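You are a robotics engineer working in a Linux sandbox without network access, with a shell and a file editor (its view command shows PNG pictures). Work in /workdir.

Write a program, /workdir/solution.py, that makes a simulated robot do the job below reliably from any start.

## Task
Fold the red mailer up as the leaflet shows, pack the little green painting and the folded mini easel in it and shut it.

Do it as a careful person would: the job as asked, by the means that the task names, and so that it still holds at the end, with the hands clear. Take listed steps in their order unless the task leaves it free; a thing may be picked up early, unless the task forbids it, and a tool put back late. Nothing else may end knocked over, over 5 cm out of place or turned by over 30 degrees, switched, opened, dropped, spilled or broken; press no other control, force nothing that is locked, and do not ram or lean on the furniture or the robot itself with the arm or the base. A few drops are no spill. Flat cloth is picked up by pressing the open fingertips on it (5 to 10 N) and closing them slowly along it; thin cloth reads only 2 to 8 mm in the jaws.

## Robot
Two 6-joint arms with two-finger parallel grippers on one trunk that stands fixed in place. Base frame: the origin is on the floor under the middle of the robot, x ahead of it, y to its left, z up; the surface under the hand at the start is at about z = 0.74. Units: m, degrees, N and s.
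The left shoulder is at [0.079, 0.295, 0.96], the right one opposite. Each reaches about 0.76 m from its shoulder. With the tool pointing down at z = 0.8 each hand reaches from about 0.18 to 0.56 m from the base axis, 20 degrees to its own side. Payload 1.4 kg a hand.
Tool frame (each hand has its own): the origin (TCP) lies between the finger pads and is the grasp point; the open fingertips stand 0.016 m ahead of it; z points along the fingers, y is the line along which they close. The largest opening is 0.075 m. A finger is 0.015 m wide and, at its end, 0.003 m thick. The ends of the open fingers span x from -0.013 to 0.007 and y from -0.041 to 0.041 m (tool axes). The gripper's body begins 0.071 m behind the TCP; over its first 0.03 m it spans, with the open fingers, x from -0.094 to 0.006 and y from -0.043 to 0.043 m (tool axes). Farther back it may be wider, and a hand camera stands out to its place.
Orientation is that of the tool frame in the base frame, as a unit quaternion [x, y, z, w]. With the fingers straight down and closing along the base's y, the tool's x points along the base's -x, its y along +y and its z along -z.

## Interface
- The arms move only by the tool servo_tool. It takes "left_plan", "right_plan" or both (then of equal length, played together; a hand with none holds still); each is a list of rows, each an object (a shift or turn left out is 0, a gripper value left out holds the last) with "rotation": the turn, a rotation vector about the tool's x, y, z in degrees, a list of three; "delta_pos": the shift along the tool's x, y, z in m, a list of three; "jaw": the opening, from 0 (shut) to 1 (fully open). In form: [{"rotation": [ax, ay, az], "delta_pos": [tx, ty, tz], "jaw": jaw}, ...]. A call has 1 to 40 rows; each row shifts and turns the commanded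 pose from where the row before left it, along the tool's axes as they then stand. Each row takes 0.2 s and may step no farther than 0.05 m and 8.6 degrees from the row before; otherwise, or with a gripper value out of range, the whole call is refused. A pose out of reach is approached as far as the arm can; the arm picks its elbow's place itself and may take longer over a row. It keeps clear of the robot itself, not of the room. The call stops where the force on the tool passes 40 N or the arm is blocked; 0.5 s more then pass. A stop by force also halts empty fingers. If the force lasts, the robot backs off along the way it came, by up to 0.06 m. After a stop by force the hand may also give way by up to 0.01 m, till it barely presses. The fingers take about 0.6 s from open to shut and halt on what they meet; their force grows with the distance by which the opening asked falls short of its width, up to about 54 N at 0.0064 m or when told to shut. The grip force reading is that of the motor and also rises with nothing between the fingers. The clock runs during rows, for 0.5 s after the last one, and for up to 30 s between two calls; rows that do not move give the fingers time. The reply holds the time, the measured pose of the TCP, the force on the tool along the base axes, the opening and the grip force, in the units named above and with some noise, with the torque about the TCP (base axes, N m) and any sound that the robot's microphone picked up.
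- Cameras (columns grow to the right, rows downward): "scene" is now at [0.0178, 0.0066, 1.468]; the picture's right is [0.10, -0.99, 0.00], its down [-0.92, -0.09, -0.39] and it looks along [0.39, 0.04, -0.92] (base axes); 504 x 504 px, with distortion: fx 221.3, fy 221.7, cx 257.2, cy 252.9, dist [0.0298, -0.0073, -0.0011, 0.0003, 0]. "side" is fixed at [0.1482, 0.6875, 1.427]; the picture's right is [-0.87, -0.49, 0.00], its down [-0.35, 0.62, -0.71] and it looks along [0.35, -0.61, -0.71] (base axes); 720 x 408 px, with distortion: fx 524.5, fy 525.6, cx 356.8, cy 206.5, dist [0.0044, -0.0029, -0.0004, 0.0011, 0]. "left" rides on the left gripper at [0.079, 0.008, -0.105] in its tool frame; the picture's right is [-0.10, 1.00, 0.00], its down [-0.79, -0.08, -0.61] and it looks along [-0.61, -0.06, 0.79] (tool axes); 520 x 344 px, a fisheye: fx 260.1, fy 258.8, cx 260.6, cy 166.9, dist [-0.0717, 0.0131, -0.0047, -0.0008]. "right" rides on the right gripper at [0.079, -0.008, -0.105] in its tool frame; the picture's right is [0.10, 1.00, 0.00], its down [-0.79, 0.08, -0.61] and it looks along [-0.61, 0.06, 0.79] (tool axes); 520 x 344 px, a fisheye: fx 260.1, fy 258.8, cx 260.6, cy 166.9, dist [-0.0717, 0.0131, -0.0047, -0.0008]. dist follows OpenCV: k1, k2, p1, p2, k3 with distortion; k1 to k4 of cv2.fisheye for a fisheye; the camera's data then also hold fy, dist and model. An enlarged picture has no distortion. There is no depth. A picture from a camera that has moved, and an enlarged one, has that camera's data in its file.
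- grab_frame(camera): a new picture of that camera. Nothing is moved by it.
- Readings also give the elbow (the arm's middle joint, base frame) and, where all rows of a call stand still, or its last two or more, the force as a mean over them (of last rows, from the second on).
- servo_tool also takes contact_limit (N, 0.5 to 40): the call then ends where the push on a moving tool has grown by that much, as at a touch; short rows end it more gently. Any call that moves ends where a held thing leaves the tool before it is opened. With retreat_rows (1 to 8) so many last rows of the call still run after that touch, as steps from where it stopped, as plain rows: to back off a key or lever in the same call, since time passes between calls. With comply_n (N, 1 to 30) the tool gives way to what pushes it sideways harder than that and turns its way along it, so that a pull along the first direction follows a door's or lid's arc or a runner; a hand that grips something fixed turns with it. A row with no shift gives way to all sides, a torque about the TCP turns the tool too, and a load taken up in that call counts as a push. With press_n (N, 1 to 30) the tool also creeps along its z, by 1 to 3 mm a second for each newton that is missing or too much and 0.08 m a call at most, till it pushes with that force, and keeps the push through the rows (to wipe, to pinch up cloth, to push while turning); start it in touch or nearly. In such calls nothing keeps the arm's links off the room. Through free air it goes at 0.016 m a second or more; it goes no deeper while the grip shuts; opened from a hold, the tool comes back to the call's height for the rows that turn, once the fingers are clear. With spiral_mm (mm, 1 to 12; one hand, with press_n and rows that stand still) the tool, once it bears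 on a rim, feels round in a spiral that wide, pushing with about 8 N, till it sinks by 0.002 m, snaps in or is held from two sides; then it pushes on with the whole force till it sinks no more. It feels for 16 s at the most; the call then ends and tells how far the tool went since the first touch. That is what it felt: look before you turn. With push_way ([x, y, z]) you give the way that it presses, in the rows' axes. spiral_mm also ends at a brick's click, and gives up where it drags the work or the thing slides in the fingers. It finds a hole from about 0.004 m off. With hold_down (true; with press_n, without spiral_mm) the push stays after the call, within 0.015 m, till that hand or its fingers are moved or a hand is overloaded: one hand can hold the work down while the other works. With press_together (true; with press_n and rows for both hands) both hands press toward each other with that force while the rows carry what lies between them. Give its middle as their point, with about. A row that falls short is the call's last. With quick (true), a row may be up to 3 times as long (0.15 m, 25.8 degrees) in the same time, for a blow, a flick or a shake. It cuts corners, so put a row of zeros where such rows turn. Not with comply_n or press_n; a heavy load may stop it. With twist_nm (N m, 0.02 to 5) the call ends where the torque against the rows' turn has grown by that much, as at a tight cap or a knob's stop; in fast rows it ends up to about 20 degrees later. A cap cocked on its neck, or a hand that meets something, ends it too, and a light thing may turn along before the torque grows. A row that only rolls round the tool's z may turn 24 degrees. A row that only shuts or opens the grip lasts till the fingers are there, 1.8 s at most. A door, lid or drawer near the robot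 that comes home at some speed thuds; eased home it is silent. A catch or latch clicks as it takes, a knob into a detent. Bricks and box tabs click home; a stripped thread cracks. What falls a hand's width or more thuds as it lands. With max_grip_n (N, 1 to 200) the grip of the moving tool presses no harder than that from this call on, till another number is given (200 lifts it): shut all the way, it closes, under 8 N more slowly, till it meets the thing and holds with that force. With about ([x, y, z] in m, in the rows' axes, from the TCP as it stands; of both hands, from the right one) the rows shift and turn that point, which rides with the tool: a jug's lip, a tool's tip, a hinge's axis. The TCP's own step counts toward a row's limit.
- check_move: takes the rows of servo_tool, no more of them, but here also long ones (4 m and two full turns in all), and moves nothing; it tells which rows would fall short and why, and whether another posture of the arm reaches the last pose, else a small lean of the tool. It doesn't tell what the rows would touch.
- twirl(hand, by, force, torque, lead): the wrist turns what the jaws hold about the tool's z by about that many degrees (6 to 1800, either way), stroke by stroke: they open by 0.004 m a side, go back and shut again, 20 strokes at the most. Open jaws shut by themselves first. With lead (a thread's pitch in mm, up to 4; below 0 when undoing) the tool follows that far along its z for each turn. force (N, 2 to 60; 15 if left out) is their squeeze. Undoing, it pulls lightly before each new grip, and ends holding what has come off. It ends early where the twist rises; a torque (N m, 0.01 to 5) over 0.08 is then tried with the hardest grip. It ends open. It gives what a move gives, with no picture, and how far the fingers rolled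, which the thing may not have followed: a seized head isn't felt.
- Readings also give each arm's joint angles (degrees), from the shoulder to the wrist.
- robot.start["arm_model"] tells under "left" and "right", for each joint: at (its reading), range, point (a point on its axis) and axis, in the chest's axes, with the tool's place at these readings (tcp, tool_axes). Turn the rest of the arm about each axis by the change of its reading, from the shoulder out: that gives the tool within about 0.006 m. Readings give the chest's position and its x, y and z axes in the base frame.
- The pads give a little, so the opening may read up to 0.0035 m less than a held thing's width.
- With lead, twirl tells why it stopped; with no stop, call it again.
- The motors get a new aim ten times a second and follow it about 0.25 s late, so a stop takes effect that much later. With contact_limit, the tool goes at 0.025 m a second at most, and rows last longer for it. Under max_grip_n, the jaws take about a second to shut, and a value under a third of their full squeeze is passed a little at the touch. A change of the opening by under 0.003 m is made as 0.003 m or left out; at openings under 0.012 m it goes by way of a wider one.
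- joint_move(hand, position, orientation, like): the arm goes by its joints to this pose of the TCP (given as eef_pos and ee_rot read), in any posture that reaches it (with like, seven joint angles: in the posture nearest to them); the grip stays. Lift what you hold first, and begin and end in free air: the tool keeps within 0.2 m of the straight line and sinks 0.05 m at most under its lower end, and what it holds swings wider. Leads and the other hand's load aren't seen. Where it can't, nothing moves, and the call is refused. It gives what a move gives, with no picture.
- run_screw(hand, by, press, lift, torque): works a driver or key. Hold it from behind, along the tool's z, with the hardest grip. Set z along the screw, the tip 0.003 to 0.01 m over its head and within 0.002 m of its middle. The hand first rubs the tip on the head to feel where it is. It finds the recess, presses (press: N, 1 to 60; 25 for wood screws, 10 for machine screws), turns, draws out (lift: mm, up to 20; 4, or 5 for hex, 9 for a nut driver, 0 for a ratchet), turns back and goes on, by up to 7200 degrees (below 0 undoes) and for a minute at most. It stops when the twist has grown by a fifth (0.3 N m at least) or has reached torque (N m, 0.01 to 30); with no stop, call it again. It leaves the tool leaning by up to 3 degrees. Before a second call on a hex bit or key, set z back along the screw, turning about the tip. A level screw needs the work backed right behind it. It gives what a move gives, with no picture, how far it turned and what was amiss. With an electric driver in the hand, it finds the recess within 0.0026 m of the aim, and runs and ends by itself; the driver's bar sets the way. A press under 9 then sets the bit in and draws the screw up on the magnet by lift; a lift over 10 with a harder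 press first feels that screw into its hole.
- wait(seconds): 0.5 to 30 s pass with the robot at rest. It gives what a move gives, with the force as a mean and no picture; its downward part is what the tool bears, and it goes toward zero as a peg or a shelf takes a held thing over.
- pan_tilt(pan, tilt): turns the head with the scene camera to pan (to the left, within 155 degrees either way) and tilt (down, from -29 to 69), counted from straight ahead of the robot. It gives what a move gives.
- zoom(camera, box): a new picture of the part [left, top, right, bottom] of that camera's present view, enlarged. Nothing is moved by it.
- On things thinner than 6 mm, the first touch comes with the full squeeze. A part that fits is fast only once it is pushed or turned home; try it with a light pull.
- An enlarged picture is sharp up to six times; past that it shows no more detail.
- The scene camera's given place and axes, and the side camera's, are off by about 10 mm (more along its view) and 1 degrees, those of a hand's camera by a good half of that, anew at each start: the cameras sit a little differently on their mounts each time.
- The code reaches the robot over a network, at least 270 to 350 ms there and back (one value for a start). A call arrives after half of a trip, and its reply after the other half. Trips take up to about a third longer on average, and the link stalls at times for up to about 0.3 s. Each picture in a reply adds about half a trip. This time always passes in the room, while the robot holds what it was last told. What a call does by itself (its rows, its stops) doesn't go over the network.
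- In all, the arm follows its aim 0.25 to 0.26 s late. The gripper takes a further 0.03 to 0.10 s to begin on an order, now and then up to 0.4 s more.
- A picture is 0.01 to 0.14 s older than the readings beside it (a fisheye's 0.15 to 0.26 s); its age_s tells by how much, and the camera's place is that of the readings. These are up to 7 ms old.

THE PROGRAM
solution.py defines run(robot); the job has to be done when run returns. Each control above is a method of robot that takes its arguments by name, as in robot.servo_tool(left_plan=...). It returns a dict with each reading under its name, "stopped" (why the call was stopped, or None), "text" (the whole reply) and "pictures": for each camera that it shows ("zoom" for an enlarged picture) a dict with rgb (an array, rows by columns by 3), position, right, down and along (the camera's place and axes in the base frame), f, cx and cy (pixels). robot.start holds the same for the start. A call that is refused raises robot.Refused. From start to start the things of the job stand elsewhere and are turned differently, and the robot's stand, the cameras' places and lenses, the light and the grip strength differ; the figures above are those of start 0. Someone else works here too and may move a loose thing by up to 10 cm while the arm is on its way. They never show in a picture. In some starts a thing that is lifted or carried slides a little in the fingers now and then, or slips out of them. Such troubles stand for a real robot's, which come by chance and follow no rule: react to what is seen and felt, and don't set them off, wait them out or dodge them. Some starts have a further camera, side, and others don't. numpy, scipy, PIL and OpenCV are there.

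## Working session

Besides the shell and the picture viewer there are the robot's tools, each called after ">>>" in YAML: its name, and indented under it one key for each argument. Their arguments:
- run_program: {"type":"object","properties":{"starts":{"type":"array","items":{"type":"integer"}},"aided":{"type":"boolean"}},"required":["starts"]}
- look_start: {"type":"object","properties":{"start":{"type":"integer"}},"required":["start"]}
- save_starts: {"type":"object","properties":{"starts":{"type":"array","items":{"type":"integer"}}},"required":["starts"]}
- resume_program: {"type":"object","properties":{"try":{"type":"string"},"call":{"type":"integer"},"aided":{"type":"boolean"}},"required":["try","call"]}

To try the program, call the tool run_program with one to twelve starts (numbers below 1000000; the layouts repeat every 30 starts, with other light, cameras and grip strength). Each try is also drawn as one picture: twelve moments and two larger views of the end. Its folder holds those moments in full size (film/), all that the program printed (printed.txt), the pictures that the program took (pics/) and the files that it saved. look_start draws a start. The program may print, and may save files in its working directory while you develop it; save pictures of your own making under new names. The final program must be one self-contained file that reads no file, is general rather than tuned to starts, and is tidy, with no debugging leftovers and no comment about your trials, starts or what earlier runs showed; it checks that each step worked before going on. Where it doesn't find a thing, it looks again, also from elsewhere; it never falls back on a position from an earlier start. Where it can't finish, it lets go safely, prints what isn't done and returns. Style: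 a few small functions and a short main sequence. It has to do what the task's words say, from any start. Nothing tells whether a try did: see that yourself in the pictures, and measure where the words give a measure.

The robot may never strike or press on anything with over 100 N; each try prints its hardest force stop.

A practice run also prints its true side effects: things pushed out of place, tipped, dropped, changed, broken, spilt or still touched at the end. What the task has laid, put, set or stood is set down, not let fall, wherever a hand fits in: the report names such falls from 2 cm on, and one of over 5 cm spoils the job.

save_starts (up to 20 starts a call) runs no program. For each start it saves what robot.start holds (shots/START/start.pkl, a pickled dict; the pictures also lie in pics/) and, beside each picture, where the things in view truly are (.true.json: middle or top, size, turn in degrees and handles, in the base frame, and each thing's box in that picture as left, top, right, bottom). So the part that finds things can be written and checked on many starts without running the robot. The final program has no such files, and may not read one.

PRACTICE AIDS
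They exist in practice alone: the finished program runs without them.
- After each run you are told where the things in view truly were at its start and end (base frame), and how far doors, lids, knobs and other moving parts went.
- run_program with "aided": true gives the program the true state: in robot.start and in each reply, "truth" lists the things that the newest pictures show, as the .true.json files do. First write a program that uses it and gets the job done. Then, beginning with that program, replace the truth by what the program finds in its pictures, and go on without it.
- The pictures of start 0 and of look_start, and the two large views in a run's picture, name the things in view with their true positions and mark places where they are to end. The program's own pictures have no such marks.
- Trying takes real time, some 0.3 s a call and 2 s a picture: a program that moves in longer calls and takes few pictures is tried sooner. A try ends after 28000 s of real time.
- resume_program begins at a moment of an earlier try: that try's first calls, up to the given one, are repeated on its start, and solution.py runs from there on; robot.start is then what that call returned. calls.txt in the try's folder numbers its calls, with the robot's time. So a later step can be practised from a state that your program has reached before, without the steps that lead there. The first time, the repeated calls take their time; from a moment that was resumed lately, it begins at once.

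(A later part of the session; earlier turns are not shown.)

```bash
cd /workdir; cat src/k_crease.py src/l_tray.py src/m_lid.py
```

```text
# ---------------------------------------------------------------- creasing the blank

U, V = np.eye(3)[:2]


def on(panel, point, **angles):
    """Where a point of a panel is at these angles, given by kind of crease."""
    return apply(folded({name: angles.get(name.split()[-1], 0) for name in CREASES})[panel], point)


def rise(rig, *arms):
    """Take the hands up off the mailer and out to its sides."""
    rig.both({arm: [rig.aim(arm).raised(4)] for arm in arms}, pace=7)
    rig.both({arm: [rig.aim(arm).raised(max(0, 120 - rig.aim(arm).at[2]))] for arm in arms}, pace=40)
    rig.travel({arm: goal((225, -30, 170), (-0.3, 0, -1), gap=arm.goal.gap) for arm in arms})


def hold_down(rig, arm, u, v):
    """Pin the blank to the table, with the wrist leant out of the other hand's way."""
    g = goal((u, v, 2), (-0.65, np.interp(v, (-80, 0, 20, 80), (0.25, 0, 0, 0.7)), -1), U)
    rig.go(arm, g.raised(90), g.raised(20), pace=40)
    rig.go(arm, g.raised(3), pace=8)
    rig.press(arm, g, 21)


def lever(hinge, v, angle, radius, lean, inward=0, onward=0, lift=0):
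    """Shut fingers with their flat against a panel that stands at `angle` on a crease along v."""
    out, ahead = U * cos(angle) + UP * sin(angle), UP * cos(angle) - U * sin(angle)
    z = -sin(lean), np.interp(v, (-80, 0, 80), (-0.1, 0, 0.38)), -cos(lean)
    return goal((hinge, v, lift) + radius * out, z, push=onward * ahead - inward * out, point=(0, 2, 0))


def pry(rig, arm, hinge, edge, v):
    """Lift a flat panel's edge off the table by the friction of the fingers pushed against it."""
    at, r = partial(lever, hinge, v), edge - hinge
    g = at(0, r + 6, -5)
    rig.go(arm, g.raised(90), g.raised(20), pace=40)
    rig.go(arm, g.raised(5), g.pushing(-7 * UP), at(0, r, -5, 13, -7), pace=5)
    rig.go(arm, *[at(a, r, -5 - 0.4 * a, 10, 1) for a in range(5, 51, 5)], pace=8)
    rig.go(arm, at(45, r + 15, -8), at(15, r + 15, 10), pace=15)


def crease_ear(rig, arm, end):
    """Lay an ear right over, so that it springs back to stand upright."""
    v = 78 * end
    at = partial(lever, 85, v)
    hold_down(rig, rig.other(arm), 25, v)
    pry(rig, arm, 85, 137, v)
    over = [at(a, 40, 25, lift=a / 35) for a in range(20, 181, 20)]
    rig.go(arm, at(4, 60, 25), at(6, 44, 25), *over, at(180, 40, 25, onward=4, lift=5), pace=12)
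    rig.go(arm, *[at(a, 40, 25, lift=5) for a in range(160, 59, -25)], pace=25)
    rise(rig, *rig.arms)


def curl_side(rig, arm):
    """Bend the end of a side wall up far enough for a finger to get under it."""
    hold_down(rig, rig.other(arm), 45, 15)
    pry(rig, arm, 154, 210.5, 0)
    rise(rig, *rig.arms)


def on_ear(end, spot, gap, angle, inward=0, onward=0, off=0):
    """Fingers laid across an ear's edge, with its wall at `angle`; end is 1 at the back, -1 in front."""
    at = on("right back ear", (*spot, CARD / 2), back=angle, ear=94)
    out, flip = unit((at - (0, 56.5, CARD / 2)) * [0, 1, 1]), np.array([1, end, 1])
    pitch, flank = np.interp(angle, (0, 60), (42, 30)), gap / 2 or np.interp(angle, (50, 70), (-5, 5))
    return goal((at + off * out) * flip, (-cos(pitch), 0.09 * (gap > 0), -sin(pitch)), -UP,
                (onward * np.cross(U, out) - inward * out) * flip, gap, point=(6, -end * flank, -22))


def crease_wall(rig, arm, end):
    """Stand the front or back wall up by its ear; it springs halfway back."""
    at = partial(on_ear, end, (124, 105), 0)
    hold_down(rig, rig.other(arm), 30, 0)
    rig.go(arm, at(0, off=15).raised(70), at(0, off=15), pace=30)
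    rig.go(arm, at(0, 3), *[at(a, 6.5, 4 + 0.7 * end) for a in (*range(0, 91, 10), 97)])
    rig.go(arm, *[at(a, 2) for a in (85, 70, 55)], at(42), at(42, off=15), pace=15)
    rise(rig, *rig.arms)


# ---------------------------------------------------------------- putting up the tray

def front_grip(angle, gap, height=32):
    slant = max(angle, 78)
    return goal(on("front", (48, -56.5 - height, CARD / 2), front=angle), (-0.5, cos(slant), -sin(slant)), U, gap=gap)


def pinch_front(rig, arm):
    """Stand the front wall up between the fingers, and hold the mailer by it."""
    g = front_grip(rig.angles["front"], 40, 42).shifted(-5 * V)
    rig.go(arm, g.raised(90), g.raised(40), pace=40)
    rig.go(arm, g, pace=12)
    rig.go(arm, front_grip(60, 26, 38), front_grip(75, 14, 34), front_grip(89, 8), pace=7)
    rig.go(arm, front_grip(89, 0), front_grip(89, 0).pushing(-10 * UP), rest=2)
    require(1 < arm.gap < 5, "the front wall is not between the fingers")


def let_go_front(rig, arm):
    rig.go(arm, front_grip(89, 0), front_grip(89, 12), rest=2)
    rig.go(arm, front_grip(89, 12, 75), pace=12)
    rise(rig, arm)


def hold_ears(rig, arm):
    """Draw the back wall up by its ear and bear on both ears of this side, which keeps both walls up."""
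    at, first = partial(on_ear, 1, (103, 112.5), 62), rig.angles["back"]
    rig.go(arm, at(first, off=12).raised(60), at(first, off=12), pace=30)
    rig.go(arm, at(first, 6), *[at(first + t * (92 - first), 10, 7 * t) for t in np.linspace(0, 1, 9)], pace=7)
    g = replace(at(92), at=at(92).at * [1, 0, 1])
    rig.go(arm, g.pushing(-5 * V - 8 * UP), pace=5)
    rig.press(arm, g.pushing(-3 * V), 26, pace=5)


def side_grip(z, gap, v=-8, pitch=25):
    return goal((85, v, z), (0, sin(pitch), -cos(pitch)), gap=gap)


def pinch_ears(rig, arm):
    """Grip both ears of this side where they meet, which keeps the front and back walls up."""
    g = side_grip(11, 44, 8, 34)
    rig.travel({arm: g.backed(70).shifted(4 * U)})
    rig.go(arm, g.shifted(4 * U), pace=12)
    rig.go(arm, g.opened(0), rest=3)
    rig.go(arm, g.opened(0).pushing(-12 * UP))
    require(1 < arm.gap < 5, "the ears are not between the fingers")


def push_ears(rig, arm):
    """Push both ears of this side well in, since one that splays out blocks the side wall."""
    g = side_grip(16, 0, 3)
    rig.go(arm, g.shifted(40 * U).raised(75), g.shifted(40 * U).raised(10), pace=35)
    rig.go(arm, g.shifted(32 * U), g.shifted(-26 * U).pushing(-2 * U), pace=12)
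    rig.go(arm, g.shifted(20 * U), g.shifted(70 * U).raised(45), pace=25)


def straddle(u, z, gap, pitch=25, lean=0):
    """Fingers either side of a side wall, the inner one at (u, z)."""
    along = -sin(lean), sin(pitch) * cos(lean), -cos(pitch) * cos(lean)
    return goal((u, -8, z), along, gap=gap, point=(0, gap / 2 + 1, 0))


def raise_side(rig, arm):
    """Get a finger under a side wall's curled end and swing the whole side upright."""
    def at(angle):
        late = ramp(angle, 35, 90)
        return straddle(91.2 + 84 * cos(angle), 79 * sin(angle), 55 * late ** 2, 25 * late, 55 - 40 * late)

    under = [straddle(u, z, 0, 0, 55) for u, z in ((232, 2), (203, 2), (192, 12), (176, 14))]
    rig.go(arm, under[0].raised(90), under[0].raised(20), pace=40)
    rig.go(arm, under[0], *[g.pushing(-2 * U) for g in under[1:]], pace=7)
    rig.go(arm, *[at(a).pushing(3 * (UP * cos(a + 30) - U * sin(a + 30))) for a in range(20, 91, 10)])


def rolling(angle):
    """One finger on the inner wall, `angle` past upright, and the other outside the outer wall.

    The first begins close to the two creases, or the inner of them would take all the bend."""
    along, out = UP * cos(angle) - U * sin(angle), U * cos(angle) + UP * sin(angle)
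    r, late = np.interp(angle, (0, 105, 150), (14, 19, 54)), ramp(angle, 105, 150)
    u, _, z = (88.2, 0, 60.4) + r * along + (4 + 4 * late) * out
    return straddle(u, z, 55 + late * (35 - u), 25, 15 * (1 - late)).pushing(-170 / r * out + 2 * along)


def roll_side(rig, arm):
    """Roll the inner wall over the ears, and pinch it to the outer wall."""
    rig.go(arm, *map(rolling, range(15, 151, 15)), straddle(64, 10, 26), straddle(74, 13, 16), straddle(84, 16, 0), rest=4)


def seat_side(rig, arm):
    """Draw the pinched side wall down and press on its top, so that its tabs click into their slots."""
    rig.go(arm, side_grip(16, 0).pushing(-15 * UP))
    rig.grip(arm, 0, 7)
    rig.go(arm, side_grip(8, 0).pushing(-14 * UP), pace=3)
    rig.go(arm, side_grip(9, 0))
    rig.grip(arm, 24)
    rig.go(arm, side_grip(75, 24), side_grip(75, 4), pace=15, rest=1)
    rig.go(arm, side_grip(65, 4), pace=6)
    rig.press(arm, side_grip(64, 4), 25, pace=6, rest=2)
    rig.go(arm, side_grip(65, 4), side_grip(80, 4), pace=15)


def hold_side(rig, arm):
    rig.go(arm, side_grip(80, 26), side_grip(25, 26), side_grip(25, 0), side_grip(25, 0).pushing(-8 * UP), pace=12)


def let_go_side(rig, arm):
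    rig.grip(arm, 20)
    rig.go(arm, rig.aim(arm).raised(70), pace=15)
    rise(rig, arm)


# ---------------------------------------------------------------- shutting the lid

def sideways(at, pitch, yaw=0, **more):
    """Fingers that come in from the side, with the camera under them."""
    return goal(at, (-cos(pitch) * cos(yaw), cos(pitch) * sin(yaw), -sin(pitch)), -UP, **more)


def outside(panel, spot, off=0, **angles):
    """A point this far off the outer face of a part of the lid, and the way into that face."""
    at = on(panel, (*spot, -off), back=90, **angles)
    return at, on(panel, (*spot, 1 - off), back=90, **angles) - at


def hold_lid(rig, arm):
    g = sideways((66, 57, 105), 30, gap=40)
    rig.travel({arm: g.backed(95)})
    rig.go(arm, g, pace=15)
    rig.go(arm, g.opened(0), rest=2)
    rig.go(arm, g.opened(0).pushing(-8 * UP))
    require(1 < arm.gap < 5, "the lid is not between the fingers")


def let_go_lid(rig, arm):
    rig.grip(arm, 30)
    rig.go(arm, rig.aim(arm).backed(0), rig.aim(arm).backed(90), pace=15)


def crease_wing(rig, arm):
    """Fold a wing flat on the lid with one finger, and end pinching both with the other behind."""
    def at(angle, off=1):
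        point, inward = outside("right wing", (np.interp(angle, (90, 170), (116, 106)), 167), off, wing=angle)
        gap = min(56, 66 - point[1]) if angle > 90 else 56
        return sideways(point, 26, push=3 * inward * (angle < 130 and off == 1), gap=gap, point=(0, gap / 2 + 1, 0))

    pinch = sideways((56, 54, 102), 25)
    rig.travel({arm: at(0, 18).backed(35)})
    rig.go(arm, at(0, 18), *map(at, range(0, 151, 15)), pinch, pinch.pushing(-8 * UP), rest=2)


def let_go_wing(rig, arm):
    rig.grip(arm, 20)
    rig.go(arm, sideways((56, 54, 102), 25, gap=20), sideways((64, 30, 105), 25, gap=FULL_GAP),
           sideways((100, 30, 120), 28, gap=FULL_GAP), pace=12)


def crease_flap(rig, arm):
    def at(angle, force=7, off=2):
        point, inward = outside("flap", (25, 268), off, flap=angle)
        return sideways(point, 40, 5, push=force * inward)

    rig.travel({arm: at(0, 0, 15).backed(60)})
    rig.go(arm, at(0, 0, 15), at(0, 0), *map(at, range(10, 91, 10)))
    rig.go(arm, at(70, 3), at(45, 0), at(45, 0, 20).backed(60), pace=20)
    rise(rig, arm)


def hold_top(rig, arm):
    """Bear on the top of a side wall, clear of the lid's way."""
    g = sideways((85, -24, 62), 30, gap=36, point=(6, 0, 0))
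    rig.travel({arm: g.backed(40).raised(30)})
    rig.go(arm, g.raised(10), g, pace=8)
    rig.press(arm, g, 22)


def guide(rig, arm, *goals):
    """Go through the goals one by one, making up for how far the fingers trailed at the last."""
    lead = np.zeros(3)
    for g in goals:
        rig.go(arm, g.shifted(lead), pace=8)
        lead = np.clip(lead - 0.8 * (rig.tip(arm) - g.at), -15, 15)


def tuck(rig, arm):
    """Bring the lid down with one finger while the other keeps the flap bent in, then press it home."""
    def hand(at, lean, gap, finger, push):
        R = spin(U * lean)
        return goal(at, R @ (-1, 0, -1), R @ -UP, push, gap, (6, finger * gap / 2, 0))

    def by_flap(lid, flap, force, off=0):
        point, inward = outside("flap", (-15, 262), off, lid=lid, flap=flap)
        return hand(point, np.interp(flap, (60, 116), (5, -12)), 58, 1, force * inward)

    def by_both(lid):
        low, in_flap = outside("flap", (-15, 259), lid=lid, flap=116)
        high, in_lid = outside("lid", (-15, np.interp(lid, (5, 60), (200, 185))), lid=lid)
        span = high - low
        return hand(high, np.degrees(np.arctan2(span[2], span[1])), np.linalg.norm(span), -1, 4 * in_flap + 3 * in_lid)

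    def by_lid(lid, force):
        point, inward = outside("lid", (-15, 185), lid=lid)
        return hand(point, -8, 62, -1, force * inward)

    other, first = rig.other(arm), by_flap(0, rig.angles["flap"], 0, 25)
    rig.travel({arm: first.shifted(130 * U)})
    rig.go(arm, first, pace=30)
    guide(rig, arm, by_flap(0, rig.angles["flap"], 0), by_flap(7, 80, 2), by_flap(5, 100, 3), by_flap(0, 116, 4),
          *map(by_both, (5, 17, 30, 42, 52, 60, 69)))
    rig.go(arm, by_lid(71, 6), pace=6)
    rig.go(other, rig.aim(other).raised(4), rig.aim(other).raised(4).backed(40), pace=8)
    rig.go(arm, by_lid(90, 15), pace=6)
    rise(rig, arm)
    rise(rig, other)
```

```bash
cd /workdir; cat dev/harness.py dev/g1.py dev/e12.py; cat tmp/src_070/l_tray.py
```

```text
import pickle,glob,os
np.set_printoptions(precision=1,suppress=True,linewidth=200)
TN={'front wall':'front','back wall':'back','lid':'lid','tuck flap':'flap'}
def tname(n):
    n=n[11:];return TN.get(n) or n.replace(' wall top',' top').replace(' wall','').replace('lid wing','wing')
def short(n): return ''.join(w[0] for w in n.split()) if ' ' in n else n
def truth_of(r):
    t=r.get('truth') or []
    if isinstance(t,dict): t=t.get('things',t)
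    return {x['name']:x for x in t}
_play=Rig.play
def _p(s,*a,**k):
    n=len(s.heard)
    try: return _play(s,*a,**k)
    finally:
        for l in s.heard[n:].split('\n'):
            if any(w in l.lower() for w in('reach','stopped in','click','thud','sound','heard','crack','left the')): print('   >>',l[:170])
Rig.play=_p
_take=Rig.take;FMAX={}
def _t(s,r):
    _take(s,r)
    for a in s.arms: FMAX[a.name[0]]=max(FMAX.get(a.name[0],0),np.linalg.norm(a.force))
    return r
Rig.take=_t
SEEN={}
def real(rig): return type(rig.robot).__name__!='Sim'
def zoom_at(rig,cam,at=(0,20,50),r=190):
    p=rig.cams[cam];C=np.array([p['right'],p['down'],p['along']])@(apply(rig.box,at)-np.array(p['position'])*1000)
    c=C[:2]/C[2]*p['f']+[p['cx'],p['cy']];w=r*p['f']/C[2];h=w*(1 if cam=='scene' else .7)
    return rig.robot.zoom(camera=cam,box=[c[0]-w,c[1]-h,c[0]+w,c[1]+h])
def true_state(rig,reply=None):
    if not real(rig):
        B=rig.robot.body('base');return planar(*B[:2,3],np.degrees(np.arctan2(B[1,0],B[0,0])),740),rig.robot.angles(),0
    T=truth_of(reply or rig.robot.wait(seconds=.5));m=T.get('red mailer')
    return (planar(*np.array(m['centre'][:2])*1000,m['yaw'],740) if m else rig.box),{tname(n):t['now'] for n,t in T.items() if 'now' in t and 'red' in n},m and m['tilt']
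def note(rig,tag,cam=None,**k):
    hs=' '.join('%s%s f%s g%.1f'%(a.name[0].upper(),(rig.tip(a)-rig.aim(a).at).round().astype(int),(rig.box[:3,:3].T@a.force*[a.side,1,1]).round().astype(int),a.gap) for a in rig.arms)
    if not real(rig): return rig.robot.note(tag+(' '+hs if tag[-1]=='*' else ''))
    r=None
    for c in (cam or '').split(): r=zoom_at(rig,c,**k) if c in('scene','side') else rig.robot.grab_frame(camera=c)
    B,A,tilt=true_state(rig,r);D=inverse(rig.box)@B
    print(tag,'| box %.0f %.0f y%.0f t%s |'%(*D[:2,3],unspin(D[:3,:3])[2],tilt),' '.join('%s=%.0f'%(short(n),A[n]) for n in CREASES if n in A and abs(A[n]-SEEN.get(n,0))>(.6 if n in("front","back") else 1.5) and not SEEN.update({n:A[n]})),'|',hs)
def true_look(rig):
    B,A,_=true_state(rig,zoom_at(rig,'scene') if real(rig) else None);rig.box=B;rig.angles.update(A)
def save(rig,tag=''):
    if not real(rig): return
    r=rig.robot.wait(seconds=.5)
    pickle.dump(({k:v for k,v in vars(rig).items() if k not in('robot','left','right','arms')},[dict(vars(a),goal=vars(a.goal)) for a in rig.arms]),open('/workdir/tmp/s2_%s_%s.pkl'%(r['t'],r['right_eef_pos'][0]),'wb'));open('saved.txt','a').write('SAVED %s %s\n'%(tag,r['t']))
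def load(robot):
    st=dict(robot.start);s0=pickle.load(open('/workdir/shots/14/start.pkl','rb'))
    class R: start={**s0,**st,**({'pictures':s0['pictures']} if st['t'] else {})}
    rig=Rig(R);rig.robot=robot
    if not real(rig): look(rig);return rig
    if st['t']==0: rig.cams=st['pictures'];return rig
    f=min(sorted(glob.glob('/workdir/tmp/s[t2]_*.pkl'),key=os.path.getmtime)[::-1],key=lambda f:abs(float(f.split('_')[1])-st['t'])+1000*abs(float(f.split('_')[2][:-4])-st['right_eef_pos'][0]))
    S=pickle.load(open(f,'rb'))
    if 'st_' in f:
        rig.box=pose(S['B'][:3,:3],S['B'][:3,3]*1000);rig.cams={'scene':S['sc'],'side':S['side']}
        for a in rig.arms: a.offsets=np.degrees(S['dq'][a.name]);a.shift=S['db'][a.name]*1000;a.anchor();T=S['cmd'][a.name];a.command=pose(T[:3,:3],T[:3,3]*1000)
    else:
        vars(rig).update(S[0])
        for a,v in zip(rig.arms,S[1]): a.effort=1.;vars(a).update(v);a.goal=Goal(**a.goal)
    return rig
def log(*a,**k): print(*[round(float(x),2) if isinstance(x,(float,np.floating)) else x for x in a],**k)
def true_look(rig,tag=''):
    if not real(rig):
        B,A,_=true_state(rig);rig.box=B;rig.angles.update(A);return
    z=rig.robot.zoom;got=[]
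    class P:
        def zoom(s,**k): got.append(z(**k));return got[-1]
    rob,rig.robot=rig.robot,P();v=rig.overhead(apply(rig.box,(0,130,0)),275);rig.robot=rob
    B,A,tilt=true_state(rig,got[0]);before=rig.box,dict(rig.angles)
    if tilt is not None: rig.box=rig.W@B
    rig.angles.update(A);rig.looks=getattr(rig,'looks',0)+1
    v.rgb=v.rgb.astype('u1');pickle.dump((tag,vars(v),before,(rig.box,dict(rig.angles),tilt),[vars(a) for a in rig.arms if 0],[a.true_pose() for a in rig.arms]),open('look_%02d.pkl'%rig.looks,'wb'))
    D=inverse(before[0])@rig.box
    print(tag,'| box %.0f %.0f y%.0f t%s |'%(*D[:2,3],yaw_of(D),tilt),' '.join('%s=%.0f'%(short(n),A[n]) for n in A if abs(A[n]-before[1][n])>2.5),'| g %.1f %.1f f %.0f %.0f'%(rig.right.gap,rig.left.gap,FMAX.pop('r',0),FMAX.pop('l',0)))
def run(robot):
    rig=Rig(robot);L,R=rig.left,rig.right;rig.cams=robot.start['pictures']
    find_blank(rig);rig.cams['scene']=rig.head
    calibrate_arms(rig);rig.table=survey_table(rig);log('table',*rig.table,(rig.box-true_state(rig)[0])[:2,3]);save(rig,'cal')
    for item,y in ((PAINTING,-420),(EASEL,-330)):
        for k in range(2):
            try: put_aside(rig,item,(max(400,rig.table[0]+70),y));break
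            except Failed as e: print('FAILED',e);rig.play({R:[replace(R.goal.raised(80),gap=75)]},15);park(rig,R)
    save(rig,'aside');rig.table=survey_table(rig);log(*rig.table);drag_blank(rig,work_place(rig,500));save(rig,'room')
    calibrate_arms(rig);rig.W=rig.box@inverse(true_state(rig)[0])
    rise(rig,L,R);save(rig,'cal2')
    def again(rig):
        if rig.box[0,3]>441: park(rig,L,R);drag_blank(rig,work_place(rig));rise(rig,L,R)
    S=[(crease_ear,R,-1),(crease_ear,L,-1),(again,),(crease_ear,R,1),(crease_ear,L,1),(curl_side,L),(crease_wall,R,1),(crease_wall,R,-1),(curl_side,R),(hold_down,L,45,15),(pinch_front,R),(rise,L),(hold_ears,L),(let_go_front,R),(raise_side,R),(roll_side,R),(seat_side,R),(hold_side,R),(rise,L),(raise_side,L),(roll_side,L),(seat_side,L),(rise,L),(let_go_side,R),(park,R),(pack,PAINTING),(pack,EASEL),(rise,R),(hold_lid,L),(crease_wing,R),(let_go_lid,L),(crease_wing,L),(let_go_wing,R),(crease_flap,R),(hold_top,R),(let_go_wing,L),(tuck,L)]
    try:
        for f,*a in S:
            f(rig,*a)
            if f in(again,hold_down): continue
            true_look(rig,f.__name__);save(rig,f.__name__)
            if np.linalg.norm((rig.box-work_place(rig))[:2,3])>90 or abs(yaw_of(rig.box)+90)>30: raise Failed('astray')
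    except Failed as e: print('FAILED',f.__name__,e)
def run(robot):
    rig=load(robot);L,R=rig.left,rig.right
    def side(A,first):
        O=rig.other(A);c=A.name;push_ears(rig,A);note(rig,'pushed',c);raise_side(rig,A);hold=rig.aim(O);rig.heard=''
        for a in (60,90,105,150):
            g=rolling(a);rig.both({A:[rolling(a-30)]*(a in(60,150))+[rolling(a-15),g],O:[hold.pushing(hold.push*(1 if a==60 else .4) if first else -12*UP+.5*g.push*U)]})
            note(rig,str(a),c)
        rig.go(A,straddle(64, 10, 26), straddle(74, 18, 16), straddle(79.5, 26, 9),rest=2);note(rig,'near',c)
        rig.go(O,hold);note(rig,'closed',c)
        for grip,F in ((7,14),(14,24)):
            if 'click' in rig.heard: break
            rig.go(A,side_grip(28,9));rig.grip(A,0);rig.go(A, side_grip(28, 0).pushing(-F * UP));note(rig,'load',c);rig.grip(A, 0, grip)
            rig.go(A, side_grip(24, 0).pushing(-F * UP), pace=3);note(rig,'drag',c)
        rig.go(A,side_grip(20,0));rig.grip(A,24);rig.go(A,side_grip(75,24));note(rig,'open',c)
        require('click' in rig.heard,'no click')
        rig.go(A, side_grip(75, 4), pace=15, rest=1)
        rig.go(A, side_grip(65, 4), pace=6)
        rig.press(A, side_grip(64, 4), 25, pace=6, rest=2);note(rig,'pressed',c)
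        rig.go(A, side_grip(65, 4), side_grip(80, 4), pace=15)
    try:
        rig.go(L,rig.aim(L).shifted(-5*U),pace=3);note(rig,'in','right')
        side(R,1);hold_side(rig,R);rise(rig,L);true_look(rig);side(L,0)
    except Failed as e: print('FAILED',e)


# ---------------------------------------------------------------- putting up the tray

def front_grip(angle, gap, height=32):
    slant = max(angle, 78)
    return goal(on("front", (48, -56.5 - height, CARD / 2), front=angle), (-0.5, cos(slant), -sin(slant)), U, gap=gap)


def pinch_front(rig, arm):
    """Stand the front wall up between the fingers, and hold the mailer by it."""
    g = front_grip(rig.angles["front"], 40, 42).shifted(-5 * V)
    rig.go(arm, g.raised(90), g.raised(40), pace=40)
    rig.go(arm, g, pace=12)
    rig.go(arm, front_grip(60, 26, 38), front_grip(75, 14, 34), front_grip(89, 8), pace=7)
    rig.go(arm, front_grip(89, 0), front_grip(89, 0).pushing(-10 * UP), rest=2)
    require(1 < arm.gap < 5, "the front wall is not between the fingers")


def let_go_front(rig, arm):
    rig.go(arm, front_grip(89, 0), front_grip(89, 12), rest=2)
    rig.go(arm, front_grip(89, 12, 75), pace=12)
    rise(rig, arm)


def hold_ears(rig, arm):
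    """Draw the back wall up by its ear and bear on both ears of this side, which keeps both walls up."""
    at, first = partial(on_ear, 1, (103, 112.5), 62), rig.angles["back"]
    rig.go(arm, at(first, off=12).raised(60), at(first, off=12), pace=30)
    rig.go(arm, at(first, 6), *[at(first + t * (92 - first), 10, 7 * t) for t in np.linspace(0, 1, 9)], pace=7)
    g = replace(at(92), at=at(92).at * [1, 0, 1])
    rig.go(arm, g.pushing(-5 * V - 8 * UP), pace=5)
    rig.press(arm, g.pushing(-3 * V), 26, pace=5)


def straddle(u, z, gap, pitch=25, lean=0):
    """Fingers either side of a side wall, the inner one at (u, z)."""
    along = -sin(lean), sin(pitch) * cos(lean), -cos(pitch) * cos(lean)
    return goal((u, -8, z), along, gap=gap, point=(0, gap / 2 + 1, 0))


def raise_side(rig, arm):
    """Get a finger under a side wall's curled end and swing the whole side upright."""
    def at(angle):
        opened = ramp(angle, 40, 90)
        return straddle(91.2 + 108 * cos(angle), 108 * sin(angle), 50 * opened, 25 * opened, 35 * ramp(angle, 90, 30))

    under = [straddle(u, z, 0, 0, 35) for u, z in ((222, 3), (207, 3), (200, 14))]
    rig.go(arm, under[0].raised(90), under[0].raised(20), pace=40)
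    rig.go(arm, *under, pace=6)
    rig.go(arm, *map(at, range(20, 91, 10)))


def roll_side(rig, arm):
    """Roll the inner wall over the ears with one finger while the other keeps the outer wall up."""
    def at(angle):
        r = np.interp(angle, (0, 45, 90, 150), (42, 38, 40, 51))
        u = 88.2 - 6.8 * ramp(angle, 0, 90) - r * sin(angle) + 3 * cos(angle)
        return straddle(u, 60.4 + r * cos(angle) + 3 * sin(angle), 50 if angle <= 90 else 90 - u)

    rig.go(arm, *map(at, (*range(15, 91, 15), *range(100, 151, 10))),
           straddle(64, 9, 26), straddle(74, 11, 16), straddle(84, 13, 0), pace=12, rest=4)


def side_grip(z, gap):
    return goal((85, -8, z), (0, sin(25), -cos(25)), gap=gap)


def seat_side(rig, arm):
    """Draw the pinched side wall down and press on its top, so that its tabs click into their slots."""
    rig.go(arm, side_grip(13, 0).pushing(-15 * UP))
    rig.grip(arm, 0, 7)
    rig.go(arm, side_grip(8, 0).pushing(-14 * UP), pace=3)
    rig.go(arm, side_grip(9, 0))
    rig.grip(arm, 24)
    rig.go(arm, side_grip(75, 24), side_grip(75, 4), pace=15, rest=1)
    rig.go(arm, side_grip(65, 4), pace=6)
    rig.press(arm, side_grip(64, 4), 25, pace=6, rest=2)
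    rig.go(arm, side_grip(65, 4), side_grip(80, 4), pace=15)


def hold_side(rig, arm):
    rig.go(arm, side_grip(80, 26), side_grip(25, 26), side_grip(25, 0), side_grip(25, 0).pushing(-8 * UP), pace=12)


def let_go_side(rig, arm):
    rig.grip(arm, 20)
    rig.go(arm, rig.aim(arm).raised(70), pace=15)
    rise(rig, arm)
```

```bash
cd /workdir; cat dev/sim.py dev/t1.py tmp/t2.py
```

```text
"""Own rough physics model with the robot's interface."""
import re, mujoco, pickle, numpy as np, cv2, copy, collections
from scipy.spatial import ConvexHull
import glob
for f in sorted(glob.glob('/workdir/src/*.py'))+['/workdir/dev/harness.py']: exec(compile(open(f).read(),f,'exec'))
np.set_printoptions(precision=1,suppress=True,linewidth=200)
def S(a): return ' '.join('%.6g'%x for x in np.ravel(a))
LIMIT={'front':95,'back':95,'lid':120,'flap':175,'ear':172,'wing':175,'outer':95,'top':100,'inner':125}
LEN={'front':170,'back':170,'lid':155,'flap':145,'ear':54,'wing':101,'outer':113,'top':107,'inner':107}
def finger_parts():
    sec=lambda z,t,x0:[(x,y,z) for x in (x0,6) for y in (0,t)]
    L=[(16,.8,-4.5),(15,1.8,-6),(-14,6.5,-35),(-33,14,-54),(-46,21,-76),(-52,22,-94),(-68,22,-94)]
    return [np.array(sum((sec(*L[i]) for i in ii),[]),float) for ii in ((0,1,2),(2,3),(3,4),(4,5,6))]
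class Sim:
    class Refused(Exception): pass
    def __init__(s,box=(380,0,-90),angles={},seed=0,err=0.,my=1.0,mu=.9,items=True,verbose=True):
        rng=np.random.default_rng(seed);s.verbose=verbose
        st=pickle.load(open('/workdir/shots/14/start.pkl','rb'));s.st=st
        s.arms={h:Arm(h,st) for h in ('left','right')};s.meshes={}
        def mesh(name,V,attr,col):
            V=np.array(V,float);s.meshes[name]=(V,ConvexHull(V).simplices,col);return f'<geom name="{name}" type="mesh" mesh="{name}" {attr}/>'
        def cyl(a,b,r):
            R=axes(np.subtract(b,a),[.3,.5,.1]);t=np.arange(0,360,36);c=np.c_[cos(t),sin(t),0*t]@R.T*r;return np.vstack([c+a,c+b])
        def cub(lo,hi): return [(x,y,z) for x in (lo[0],hi[0]) for y in (lo[1],hi[1]) for z in (lo[2],hi[2])]
        X='';act='';eq=''
        for h,a in s.arms.items():
            bit=2 if h=='left' else 4;c=f'contype="{bit}" conaffinity="{9+6-bit}" priority="1" friction="{mu}" mass="0.02"'
            H=h[0].upper();off=rng.normal(size=3)*err*[1,1,.5]
            X+=f'<body pos="{S(off/1000)}" gravcomp="1">'
            for i in range(6):
                k=np.degrees(STIFFNESS[i])/1000
                X+=f'<body gravcomp="1"><inertial pos="{S(a.points[i]/1000)}" mass=".2" diaginertia="1e-3 1e-3 1e-3"/><joint name="{h}{i}" pos="{S(a.points[i]/1000)}" axis="{S(a.axes[i])}" damping="{k*.06}" armature="{k*.0005}" frictionloss="{k*np.radians(FRICTION_LAG[i]+.04)*rng.uniform(1-.2*err,1+.2*err)}"/>'
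                act+=f'<position joint="{h}{i}" kp="{k*(1-.1*(err>0))}"/>'
                if i in (1,2,3,4): X+=mesh(f'{H}.link{i}',cyl(a.points[i],a.points[i+1],32),c,(200,200,200) if i<3 else (80,80,80))
            T=a.tool;q=Rotation.from_matrix(T[:3,:3]).as_quat()[[3,0,1,2]]
            X+=f'<body name="{h}" gravcomp="1" pos="{S(T[:3,3]/1000)}" quat="{S(q)}">'
            g=(90,90,90);y=8*-a.side
            X+=mesh(H+'.plate',cub((-94,-40,-90),(6,40,-68)),c,g)+mesh(H+'.motor',cyl((-44,0,-90),(-44,0,-195),29),c,g)+mesh(H+'.stalk',cub((-20,-7,-128),(80,7,-114)),c,g)+mesh(H+'.cam',cub((72,y-14,-132),(104,y+14,-100)),c,g)
            for k,n in ((1,'a'),(-1,'b')):
                X+=f'<body gravcomp="1"><joint name="{h}{n}" type="slide" axis="0 {k} 0" range="0 .0375" damping="400" armature="5"/>'+''.join(mesh(f'{H}.{n}{i}',V*[1,k,1],c,(60,70,110) if k>0 else (70,70,70)) for i,V in enumerate(finger_parts()))+'</body>'
            act+=f'<position joint="{h}a" kp="34000" forcerange="-108 108"/>';eq+=f'<joint joint1="{h}a" joint2="{h}b" solref=".004 1" solimp=".99 .999 .001"/>'
            X+='</body>'*8
        def panel(n):
            p=PANELS[n];o=p.outline.copy()
            if n=='base': o=o*[87/88.2,1]
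            x=mesh(n,np.vstack([np.c_[o,np.full(len(o),z)] for z in (.05,CARD-.05)]),'contype="8" conaffinity="9" density="160" friction=".4"',(215,70,60))
            if p.parent:
                x=f'<body name="{n}"><joint name="{n}" pos="{S(np.r_[p.pivot,CARD/2]/1000)}" axis="{p.outward[1]} {-p.outward[0]} 0" range="0 {LIMIT[n.split()[-1]]}" damping="{LEN[n.split()[-1]]*3e-5}" armature="2e-5" stiffness="1" solreflimit=".004 1"/>'+x
            return x+''.join(panel(c) for c in PANELS if PANELS[c].parent==n)+'</body>'
        X+=f'<body name="base" pos="{box[0]/1000} {box[1]/1000} .74" euler="0 0 {box[2]}"><freejoint name="box"/>'+panel('base')
        for side,k in (('right',1),('left',-1)): eq+=f'<connect name="{side}" body1="{side} inner" body2="base" anchor="{k*.213} 0 .0014" active="false" solref=".01 1"/>'
        if items:
            for n,sz,p in (('painting',(26,37.5,8.5),(.33,-.33)),('easel',(24,45,9),(.5,-.33))):
                X+=f'<body name="{n}" pos="{S(p)} {.74+sz[2]/1000}"><freejoint/>'+mesh(n,cub(-np.array(sz),sz),'contype="8" conaffinity="9" mass=".025" friction=".5"',(150,190,60))+'</body>'
        xml=f'''<mujoco><option timestep=".002" integrator="implicitfast" cone="elliptic" impratio="10" noslip_iterations="3"><flag multiccd="enable"/></option><default><geom solref=".004 1" solimp=".99 .999 .001"/></default>
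        <asset>{''.join(f'<mesh name="{n}" vertex="{S(v[0]/1000)}"/>' for n,v in s.meshes.items())}</asset>
        <worldbody><geom name="table" type="plane" size="1 1 1" pos="0 0 .74" friction=".4"/>{X}</worldbody><actuator>{act}</actuator><equality>{eq}</equality></mujoco>'''
        s.m=m=mujoco.MjModel.from_xml_string(xml);s.d=d=mujoco.MjData(m)
        i=m.joint('box').dofadr[0];m.dof_armature[i:i+6]=[.1]*3+[3e-4]*3;mujoco.mj_setConst(m,d)
        for side,k in (('right',1),('left',-1)): m.eq(side).data[3:6]=[k*.0814,0,.0014]
        s.jid=np.array([m.joint(n).id for n in CREASES]);s.qa=m.jnt_qposadr[s.jid]
        s.My=np.array([LEN[n.split()[-1]]*(1.15 if ' ' in n else 2.) for n in CREASES])*1e-3*my;s.rest=np.array([angles.get(n,0.) for n in CREASES],float);d.qpos[s.qa]=np.radians(s.rest)
        s.cmd={h:a.chain(a.zero)[0] for h,a in s.arms.items()};s.qc={h:a.zero.copy() for h,a in s.arms.items()};s.jaw={h:1. for h in s.arms}
        for i,h in enumerate(s.arms):
            d.ctrl[7*i+6]=.0375
            for n in 'ab': d.joint(h+n).qpos=.0375
        s.touch={};s.frames=[];s.sounds=[];s.creases();mujoco.mj_forward(m,d);s.start=dict(st,**s.reply())
    def creases(s):
        th=np.degrees(s.d.qpos[s.qa]);r=np.maximum(s.rest,(th-11.5)/1.72)
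        s.rest=r=np.minimum(r,(th+6.9)/(1-.6*.77))
        s.m.jnt_stiffness[s.jid]=s.My/np.radians(11.5+.77*r);s.m.qpos_spring[s.qa]=np.radians(r)
    def body(s,n): b=s.d.body(n);return pose(b.xmat.reshape(3,3),b.xpos*1000)
    def angles(s): return dict(zip(CREASES,np.degrees(s.d.qpos[s.qa])))
    def advance(s,T,target=None):
        d,m=s.d,s.m;a=d.ctrl.copy();n=int(round(T/.01));f=np.zeros(6)
        for i in range(n):
            if target is not None: d.ctrl[:]=a+(target-a)*(i+1)/n
            s.creases();mujoco.mj_step(m,d,5)
            if i%5==4:
                acc=collections.defaultdict(float)
                for j,(g1,g2) in enumerate(d.contact.geom):
                    if m.geom_priority[g1] or m.geom_priority[g2]:
                        mujoco.mj_contactForce(m,d,j,f);acc['|'.join(sorted([m.geom(g1).name,m.geom(g2).name]))]+=np.linalg.norm(f[:3])
                for k,v in acc.items(): s.touch[k]=max(s.touch.get(k,0),v)
                for side,k in (('right',1),('left',-1)):
                    e=m.eq(side).id
                    if not d.eq_active[e] and np.linalg.norm(apply(inverse(s.body('base'))@s.body(side+' inner'),[k*213,0,1.4])-[k*81.4,0,1.4])<2: d.eq_active[e]=1;s.sounds.append('click')
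    def reply(s):
        r={'t':s.d.time,'stopped':None,'text':' '.join(s.sounds)};s.sounds=[]
        for h,a in s.arms.items():
            q=a.zero+np.degrees([s.d.joint(f'{h}{i}').qpos[0] for i in range(6)]);T,A,P=a.chain(q)
            J=np.vstack([np.cross(A,T[:3,3]-P).T/1000,A.T]);i=7*(h=='right')
            r.update({h+'_eef_pos':T[:3,3]/1000,h+'_ee_rot':Rotation.from_matrix(T[:3,:3]).as_quat(),h+'_joint angles':np.insert(q,2,0),h+'_finger_gap':2*s.d.joint(h+'a').qpos[0],h+'_force':-np.linalg.lstsq(J.T,s.d.actuator_force[i:i+6],rcond=1e-3)[0][:3]})
        return r
    def wait(s,seconds): s.advance(seconds);return s.reply()
    def joint_move(s,hand,position,orientation,like=None):
        s.cmd[hand]=pose(Rotation.from_quat(orientation).as_matrix(),np.array(position)*1000);return s.wait(.3)
    def gap(s):
        t=np.linspace(0,1,9)[:,None];r=np.repeat([62,62,50,50],9);B=[]
        for h,a in s.arms.items():
            P=a.chain(s.qc[h])[2];B.append(np.vstack([P[i]*(1-t)+P[i+1]*t for i in (1,2,3,4)]))
        return (np.linalg.norm(B[0][:,None]-B[1][None],axis=2)-r[:,None]-r[None]).min()
    def servo_tool(s,left_plan=None,right_plan=None,max_grip_n=None):
        plans={h:p for h,p in (('left',left_plan),('right',right_plan)) if p}
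        for k in range(max(map(len,plans.values()))):
            c=s.d.ctrl.copy()
            for h,p in plans.items():
                r=dict({'delta_pos':[0,0,0],'rotation':[0,0,0]},**p[k]);a=s.arms[h];i=7*(h=='right');only='rotation' not in p[k]
                if max_grip_n: s.m.actuator_forcerange[i+6]=np.array([-2,2])*min(54,max_grip_n)
                assert np.linalg.norm(r['delta_pos'])<=.05 and np.linalg.norm(r['rotation'])<=8.6,r
                s.cmd[h]=s.cmd[h]@pose(spin(r['rotation']),np.array(r['delta_pos'])*1000);s.qc[h],ok=a.solve(s.cmd[h],s.qc[h])
                mg=np.minimum(s.qc[h]-a.limits[0],a.limits[1]-s.qc[h])
                if mg.min()<6: key=f'!{h}J{mg.argmin()+1}';s.touch[key]=max(s.touch.get(key,0),6-mg.min())
                c[i:i+6]=np.radians(s.qc[h]-a.zero);c[i+6]=r['jaw']*.0375-.003*(r['jaw']==0)
            g=s.gap()
            if g<10: s.touch['!arms']=max(s.touch.get('!arms',0),10-g)
            s.advance(.8 if only else .2,c)
        s.advance(.3);return s.reply()
    def state(s):
        B=s.body('base');sh=lambda n:''.join(w[0] for w in n.split()) if ' ' in n else n
        return 'box %.0f %.0f %.0f y%.0f t%.0f '%(*B[:2,3],B[2,3]-740,np.degrees(np.arctan2(B[1,0],B[0,0])),np.degrees(np.arccos(min(1,B[2,2]))))+' '.join('%s=%.0f'%(sh(n),a) for n,a in s.angles().items() if abs(a)>2)
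    def note(s,tag,draw=True):
        if s.verbose: print(f'{tag}: {s.state()} ::',' '.join('%s=%.0f'%(k.replace(' ','_'),v) for k,v in sorted(s.touch.items()) if v>.3 and not re.search(getattr(s,'quiet','^$'),k)))
        s.touch={}
        if draw and s.verbose: s.frames.append((tag,s.d.xpos.copy(),s.d.xmat.copy()))
    def draw(s,fr,eye,at,W=440,H=340,f=900):
        tag,xp,xm=fr;R=axes(np.subtract(at,eye),np.cross(np.subtract(at,eye),UP));C=inverse(pose(R,eye))
        img=np.full((H,W,3),(150,185,155),'u1');Z=np.zeros((H,W))
        for n,(V,F,col) in s.meshes.items():
            b=s.m.geom(n).bodyid[0];P=apply(C@pose(xm[b].reshape(3,3),xp[b]*1000),V)
            if n[2:] in('link1','link2') or P[:,2].min()<30: continue
            uv=P[:,:2]/P[:,2:]*f+[W/2,H/2]
            for t in F:
                lo=np.maximum(uv[t].min(0).astype(int),0);hi=np.minimum(uv[t].max(0).astype(int)+2,[W,H])
                if (hi<=lo).any(): continue
                N=unit(np.cross(P[t[1]]-P[t[0]],P[t[2]]-P[t[0]]));dd=N@P[t[0]]
                if abs(dd)<1: continue
                mk=np.zeros((hi-lo)[::-1],'u1');cv2.fillConvexPoly(mk,((uv[t]-lo)*16).astype('i4'),1,shift=4)
                yy,xx=np.mgrid[lo[1]:hi[1],lo[0]:hi[0]];iz=np.minimum(((xx-W/2)/f*N[0]+(yy-H/2)/f*N[1]+N[2])/dd,1/P[t,2].min())
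                z=Z[lo[1]:hi[1],lo[0]:hi[0]];k=(mk>0)&(iz>z);z[k]=iz[k]
                img[lo[1]:hi[1],lo[0]:hi[0]][k]=np.clip(np.array(col)*(.7+.45*np.sign(dd)*(N@unit([.5,.7,.5])))*(1+.08*(len(n)%3-1)),0,255)
        cv2.putText(img,tag,(4,14),0,.5,(0,0,0));return img
    def film(s,pick=None,eye=(-450,-250,420),at=(0,0,40),cols=4,W=380,H=290,f=620):
        fr=s.frames if pick is None else [s.frames[i] for i in pick] if not isinstance(pick,slice) else s.frames[pick]
        c=fr[0][1][s.m.body('base').id]*1000;im=[s.draw(x,c+eye,c+at,W,H,f) for x in fr];im+=[im[0]*0]*(-len(im)%cols)
        cv2.imwrite('/workdir/tmp/a.png',np.vstack([np.hstack(im[i:i+cols]) for i in range(0,len(im),cols)])[...,::-1])
import sys;sys.path.insert(0,'/workdir/dev')
exec(open('/workdir/dev/sim.py').read())
def mk(box=(400,10,-91),angles={},**k):
    s=Sim(box,angles,**k);rig=Rig(s);s.wait(.5);true_look(rig);rig.take(s.wait(.1));return s,rig,rig.left,rig.right
EARS={f'{a} {b} ear':92 for a in('left','right') for b in('front','back')}
exec(open('dev/t1.py').read())
s,rig,L,R=mk(angles={**EARS,'front':44,'back':38,'left inner':11,'right inner':11},items=False)
rise(rig,L,R)
for f,*a in [(hold_down,L,45,15),(pinch_front,R),(rise,L),(hold_ears,L),(let_go_front,R),(pinch_ears,R),(rise,L),(raise_side,L)]:
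    f(rig,*a);s.note(f.__name__);true_look(rig)
for a in range(15,151,15): rig.go(L,rolling(a));s.note(str(a),a%30==0)
rig.go(L,straddle(64, 10, 26), straddle(74, 13, 16), straddle(84, 16, 0), rest=4);s.note('pinch')
s.film(slice(-8,None))
```

```bash
cd /workdir; grep -il click runs/*/printed.txt; echo; cat runs/047*/printed.txt | cut -c1-260 | head -70
```

```text
runs/044_start14/printed.txt
runs/045_start14/printed.txt
runs/046_start14/printed.txt
runs/047_start14/printed.txt
runs/076_start5/printed.txt
runs/078_start5/printed.txt
runs/079_start5/printed.txt

   >> heard: click, click
down | box 0 0 y0 t0 | front=89 back=91 rfe=90 rbe=90 ro=90 rt=82 ri=98 lfe=96 lbe=91 lw=-2 lt=3 | R[ 1 -1 -4] f[ 0  0 10] g9.5 L[ 4  2 -6] f[-1  1 17] g62.1
open | box 0 0 y0 t0 | front=89 back=91 rfe=90 rbe=90 ro=90 rt=81 ri=98 lfe=96 lbe=91 lw=-2 lt=3 | R[ 0  0 -1] f[-1  0  0] g24.3 L[ 4  2 -6] f[-1  2 17] g62.1
above | box 0 0 y0 t0 | back=91 rfe=90 rbe=90 ro=90 rt=81 ri=98 lfe=96 lbe=91 lw=-2 lt=3 | R[-1  1  3] f[0 1 0] g4.7 L[ 4  2 -6] f[-1  0 17] g62.0
pressed | box 0 0 y0 t0 | back=91 rfe=90 rbe=90 ro=90 rt=94 ri=87 lfe=96 lbe=91 lw=-2 lt=3 | R[ 4 -6 -5] f[ 2 -2 25] g4.5 L[ 4  2 -6] f[-1  2 18] g62.0
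off | box 0 0 y0 t0 | back=91 rfe=90 rbe=90 ro=90 rt=92 ri=87 lfe=96 lbe=91 lw=-2 lt=3 | R[-1  0  0] f[-1  0 -1] g4.7 L[ 4  2 -6] f[ 0  1 19] g62.0
clicks 2
SAVED seat 416.5
held | box 0 0 y0 t0 | front=89 back=91 rfe=90 rbe=90 ro=90 rt=92 ri=88 lfe=96 lbe=91 lt=3 | R[ 0 -3 -2] f[ 2 -4  7] g8.7 L[ 4  2 -6] f[-1  3 15] g62.0
SAVED hold_side 423.5
free | box 0 0 y0 t0 | front=89 back=90 rfe=90 rbe=90 ro=90 rt=92 ri=88 lfe=94 lbe=83 | R[ 0 -3 -2] f[1 0 7] g8.7 L[-1  2  1] f[ 0 -2  0] g62.3
SAVED let_go_ears 433.2
under | box 0 0 y1 t0 | front=89 rfe=90 rbe=90 ro=90 rt=93 ri=88 lt=6 li=14 | R[ 1 -3 -2] f[ 0 -1  7] g8.7 L[ 3 -1 -2] f[ 4  1 -1] g0.0
up | box 0 -1 y1 t0 | front=89 rfe=90 rbe=90 ro=90 rt=93 ri=88 lfe=94 lbe=88 lo=73 lt=13 li=22 | R[ 1 -3 -3] f[0 0 7] g8.7 L[ 1 -1 -1] f[0 2 1] g49.9
SAVED raise_side 445.3
shut | box 2 0 y0 t0 | front=89 back=89 rfe=90 rbe=90 ro=90 rt=93 ri=88 lfe=90 lbe=90 lo=90 lt=72 li=109 | R[ 2 -3 -3] f[ 1 -1  8] g8.7 L[-2  3  5] f[-1 -1 13] g8.5
SAVED roll_side 453.4
down | box 0 0 y0 t0 | front=89 back=89 rfe=90 rbe=90 ro=90 rt=93 ri=88 lfe=90 lbe=90 lo=90 lt=82 li=99 | R[ 2 -3 -3] f[ 1 -1  8] g8.7 L[-1  2 -1] f[ 2 -1 16] g9.3
open | box 0 0 y0 t0 | front=89 rfe=90 rbe=90 ro=90 rt=93 ri=88 lfe=90 lbe=90 lo=90 lt=81 li=98 | R[ 2 -3 -3] f[ 1 -1  8] g8.6 L[-1  2 -1] f[ 0 -1 -1] g24.2
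above | box -1 -0 y0 t0 | front=89 rfe=90 rbe=90 ro=90 rt=93 ri=88 lfe=90 lbe=90 lo=90 lt=81 li=98 | R[ 2 -3 -2] f[0 0 8] g8.6 L[0 3 1] f[-2  2 -1] g4.4
pressed | box -1 -0 y0 t0 | front=89 rfe=90 rbe=90 ro=90 rt=93 ri=88 lfe=90 lbe=90 lo=90 lt=94 li=86 | R[ 2 -3 -3] f[0 0 7] g8.6 L[ 2 -6 -6] f[ 1 -2 26] g4.3
off | box -1 -0 y0 t0 | front=89 rfe=90 rbe=90 ro=90 rt=93 ri=88 lfe=90 lbe=90 lo=90 lt=93 li=87 | R[ 2 -3 -3] f[ 2 -2  9] g8.6 L[-3  3  1] f[ 0  0 -1] g4.4
clicks 2
SAVED seat 477.9
SAVED rise 483.2
out | box 0 0 y0 t0 | rfe=90 ro=90 rt=92 ri=88 lfe=90 lo=90 lt=93 | R[ 1  1 -1] f[ 0 -2 -1] g19.6 L[1 2 2] f[-1 -2 -1] g4.4
SAVED let_go_side 493.3
SAVED park 496.8
end | box 0 0 y0 t0 | rt=92 lfe=90 lo=90 lt=93 | R[0 3 2] f[1 0 0] g19.6 L[0 3 1] f[0 1 2] g4.4
SAVED note 499.7
```

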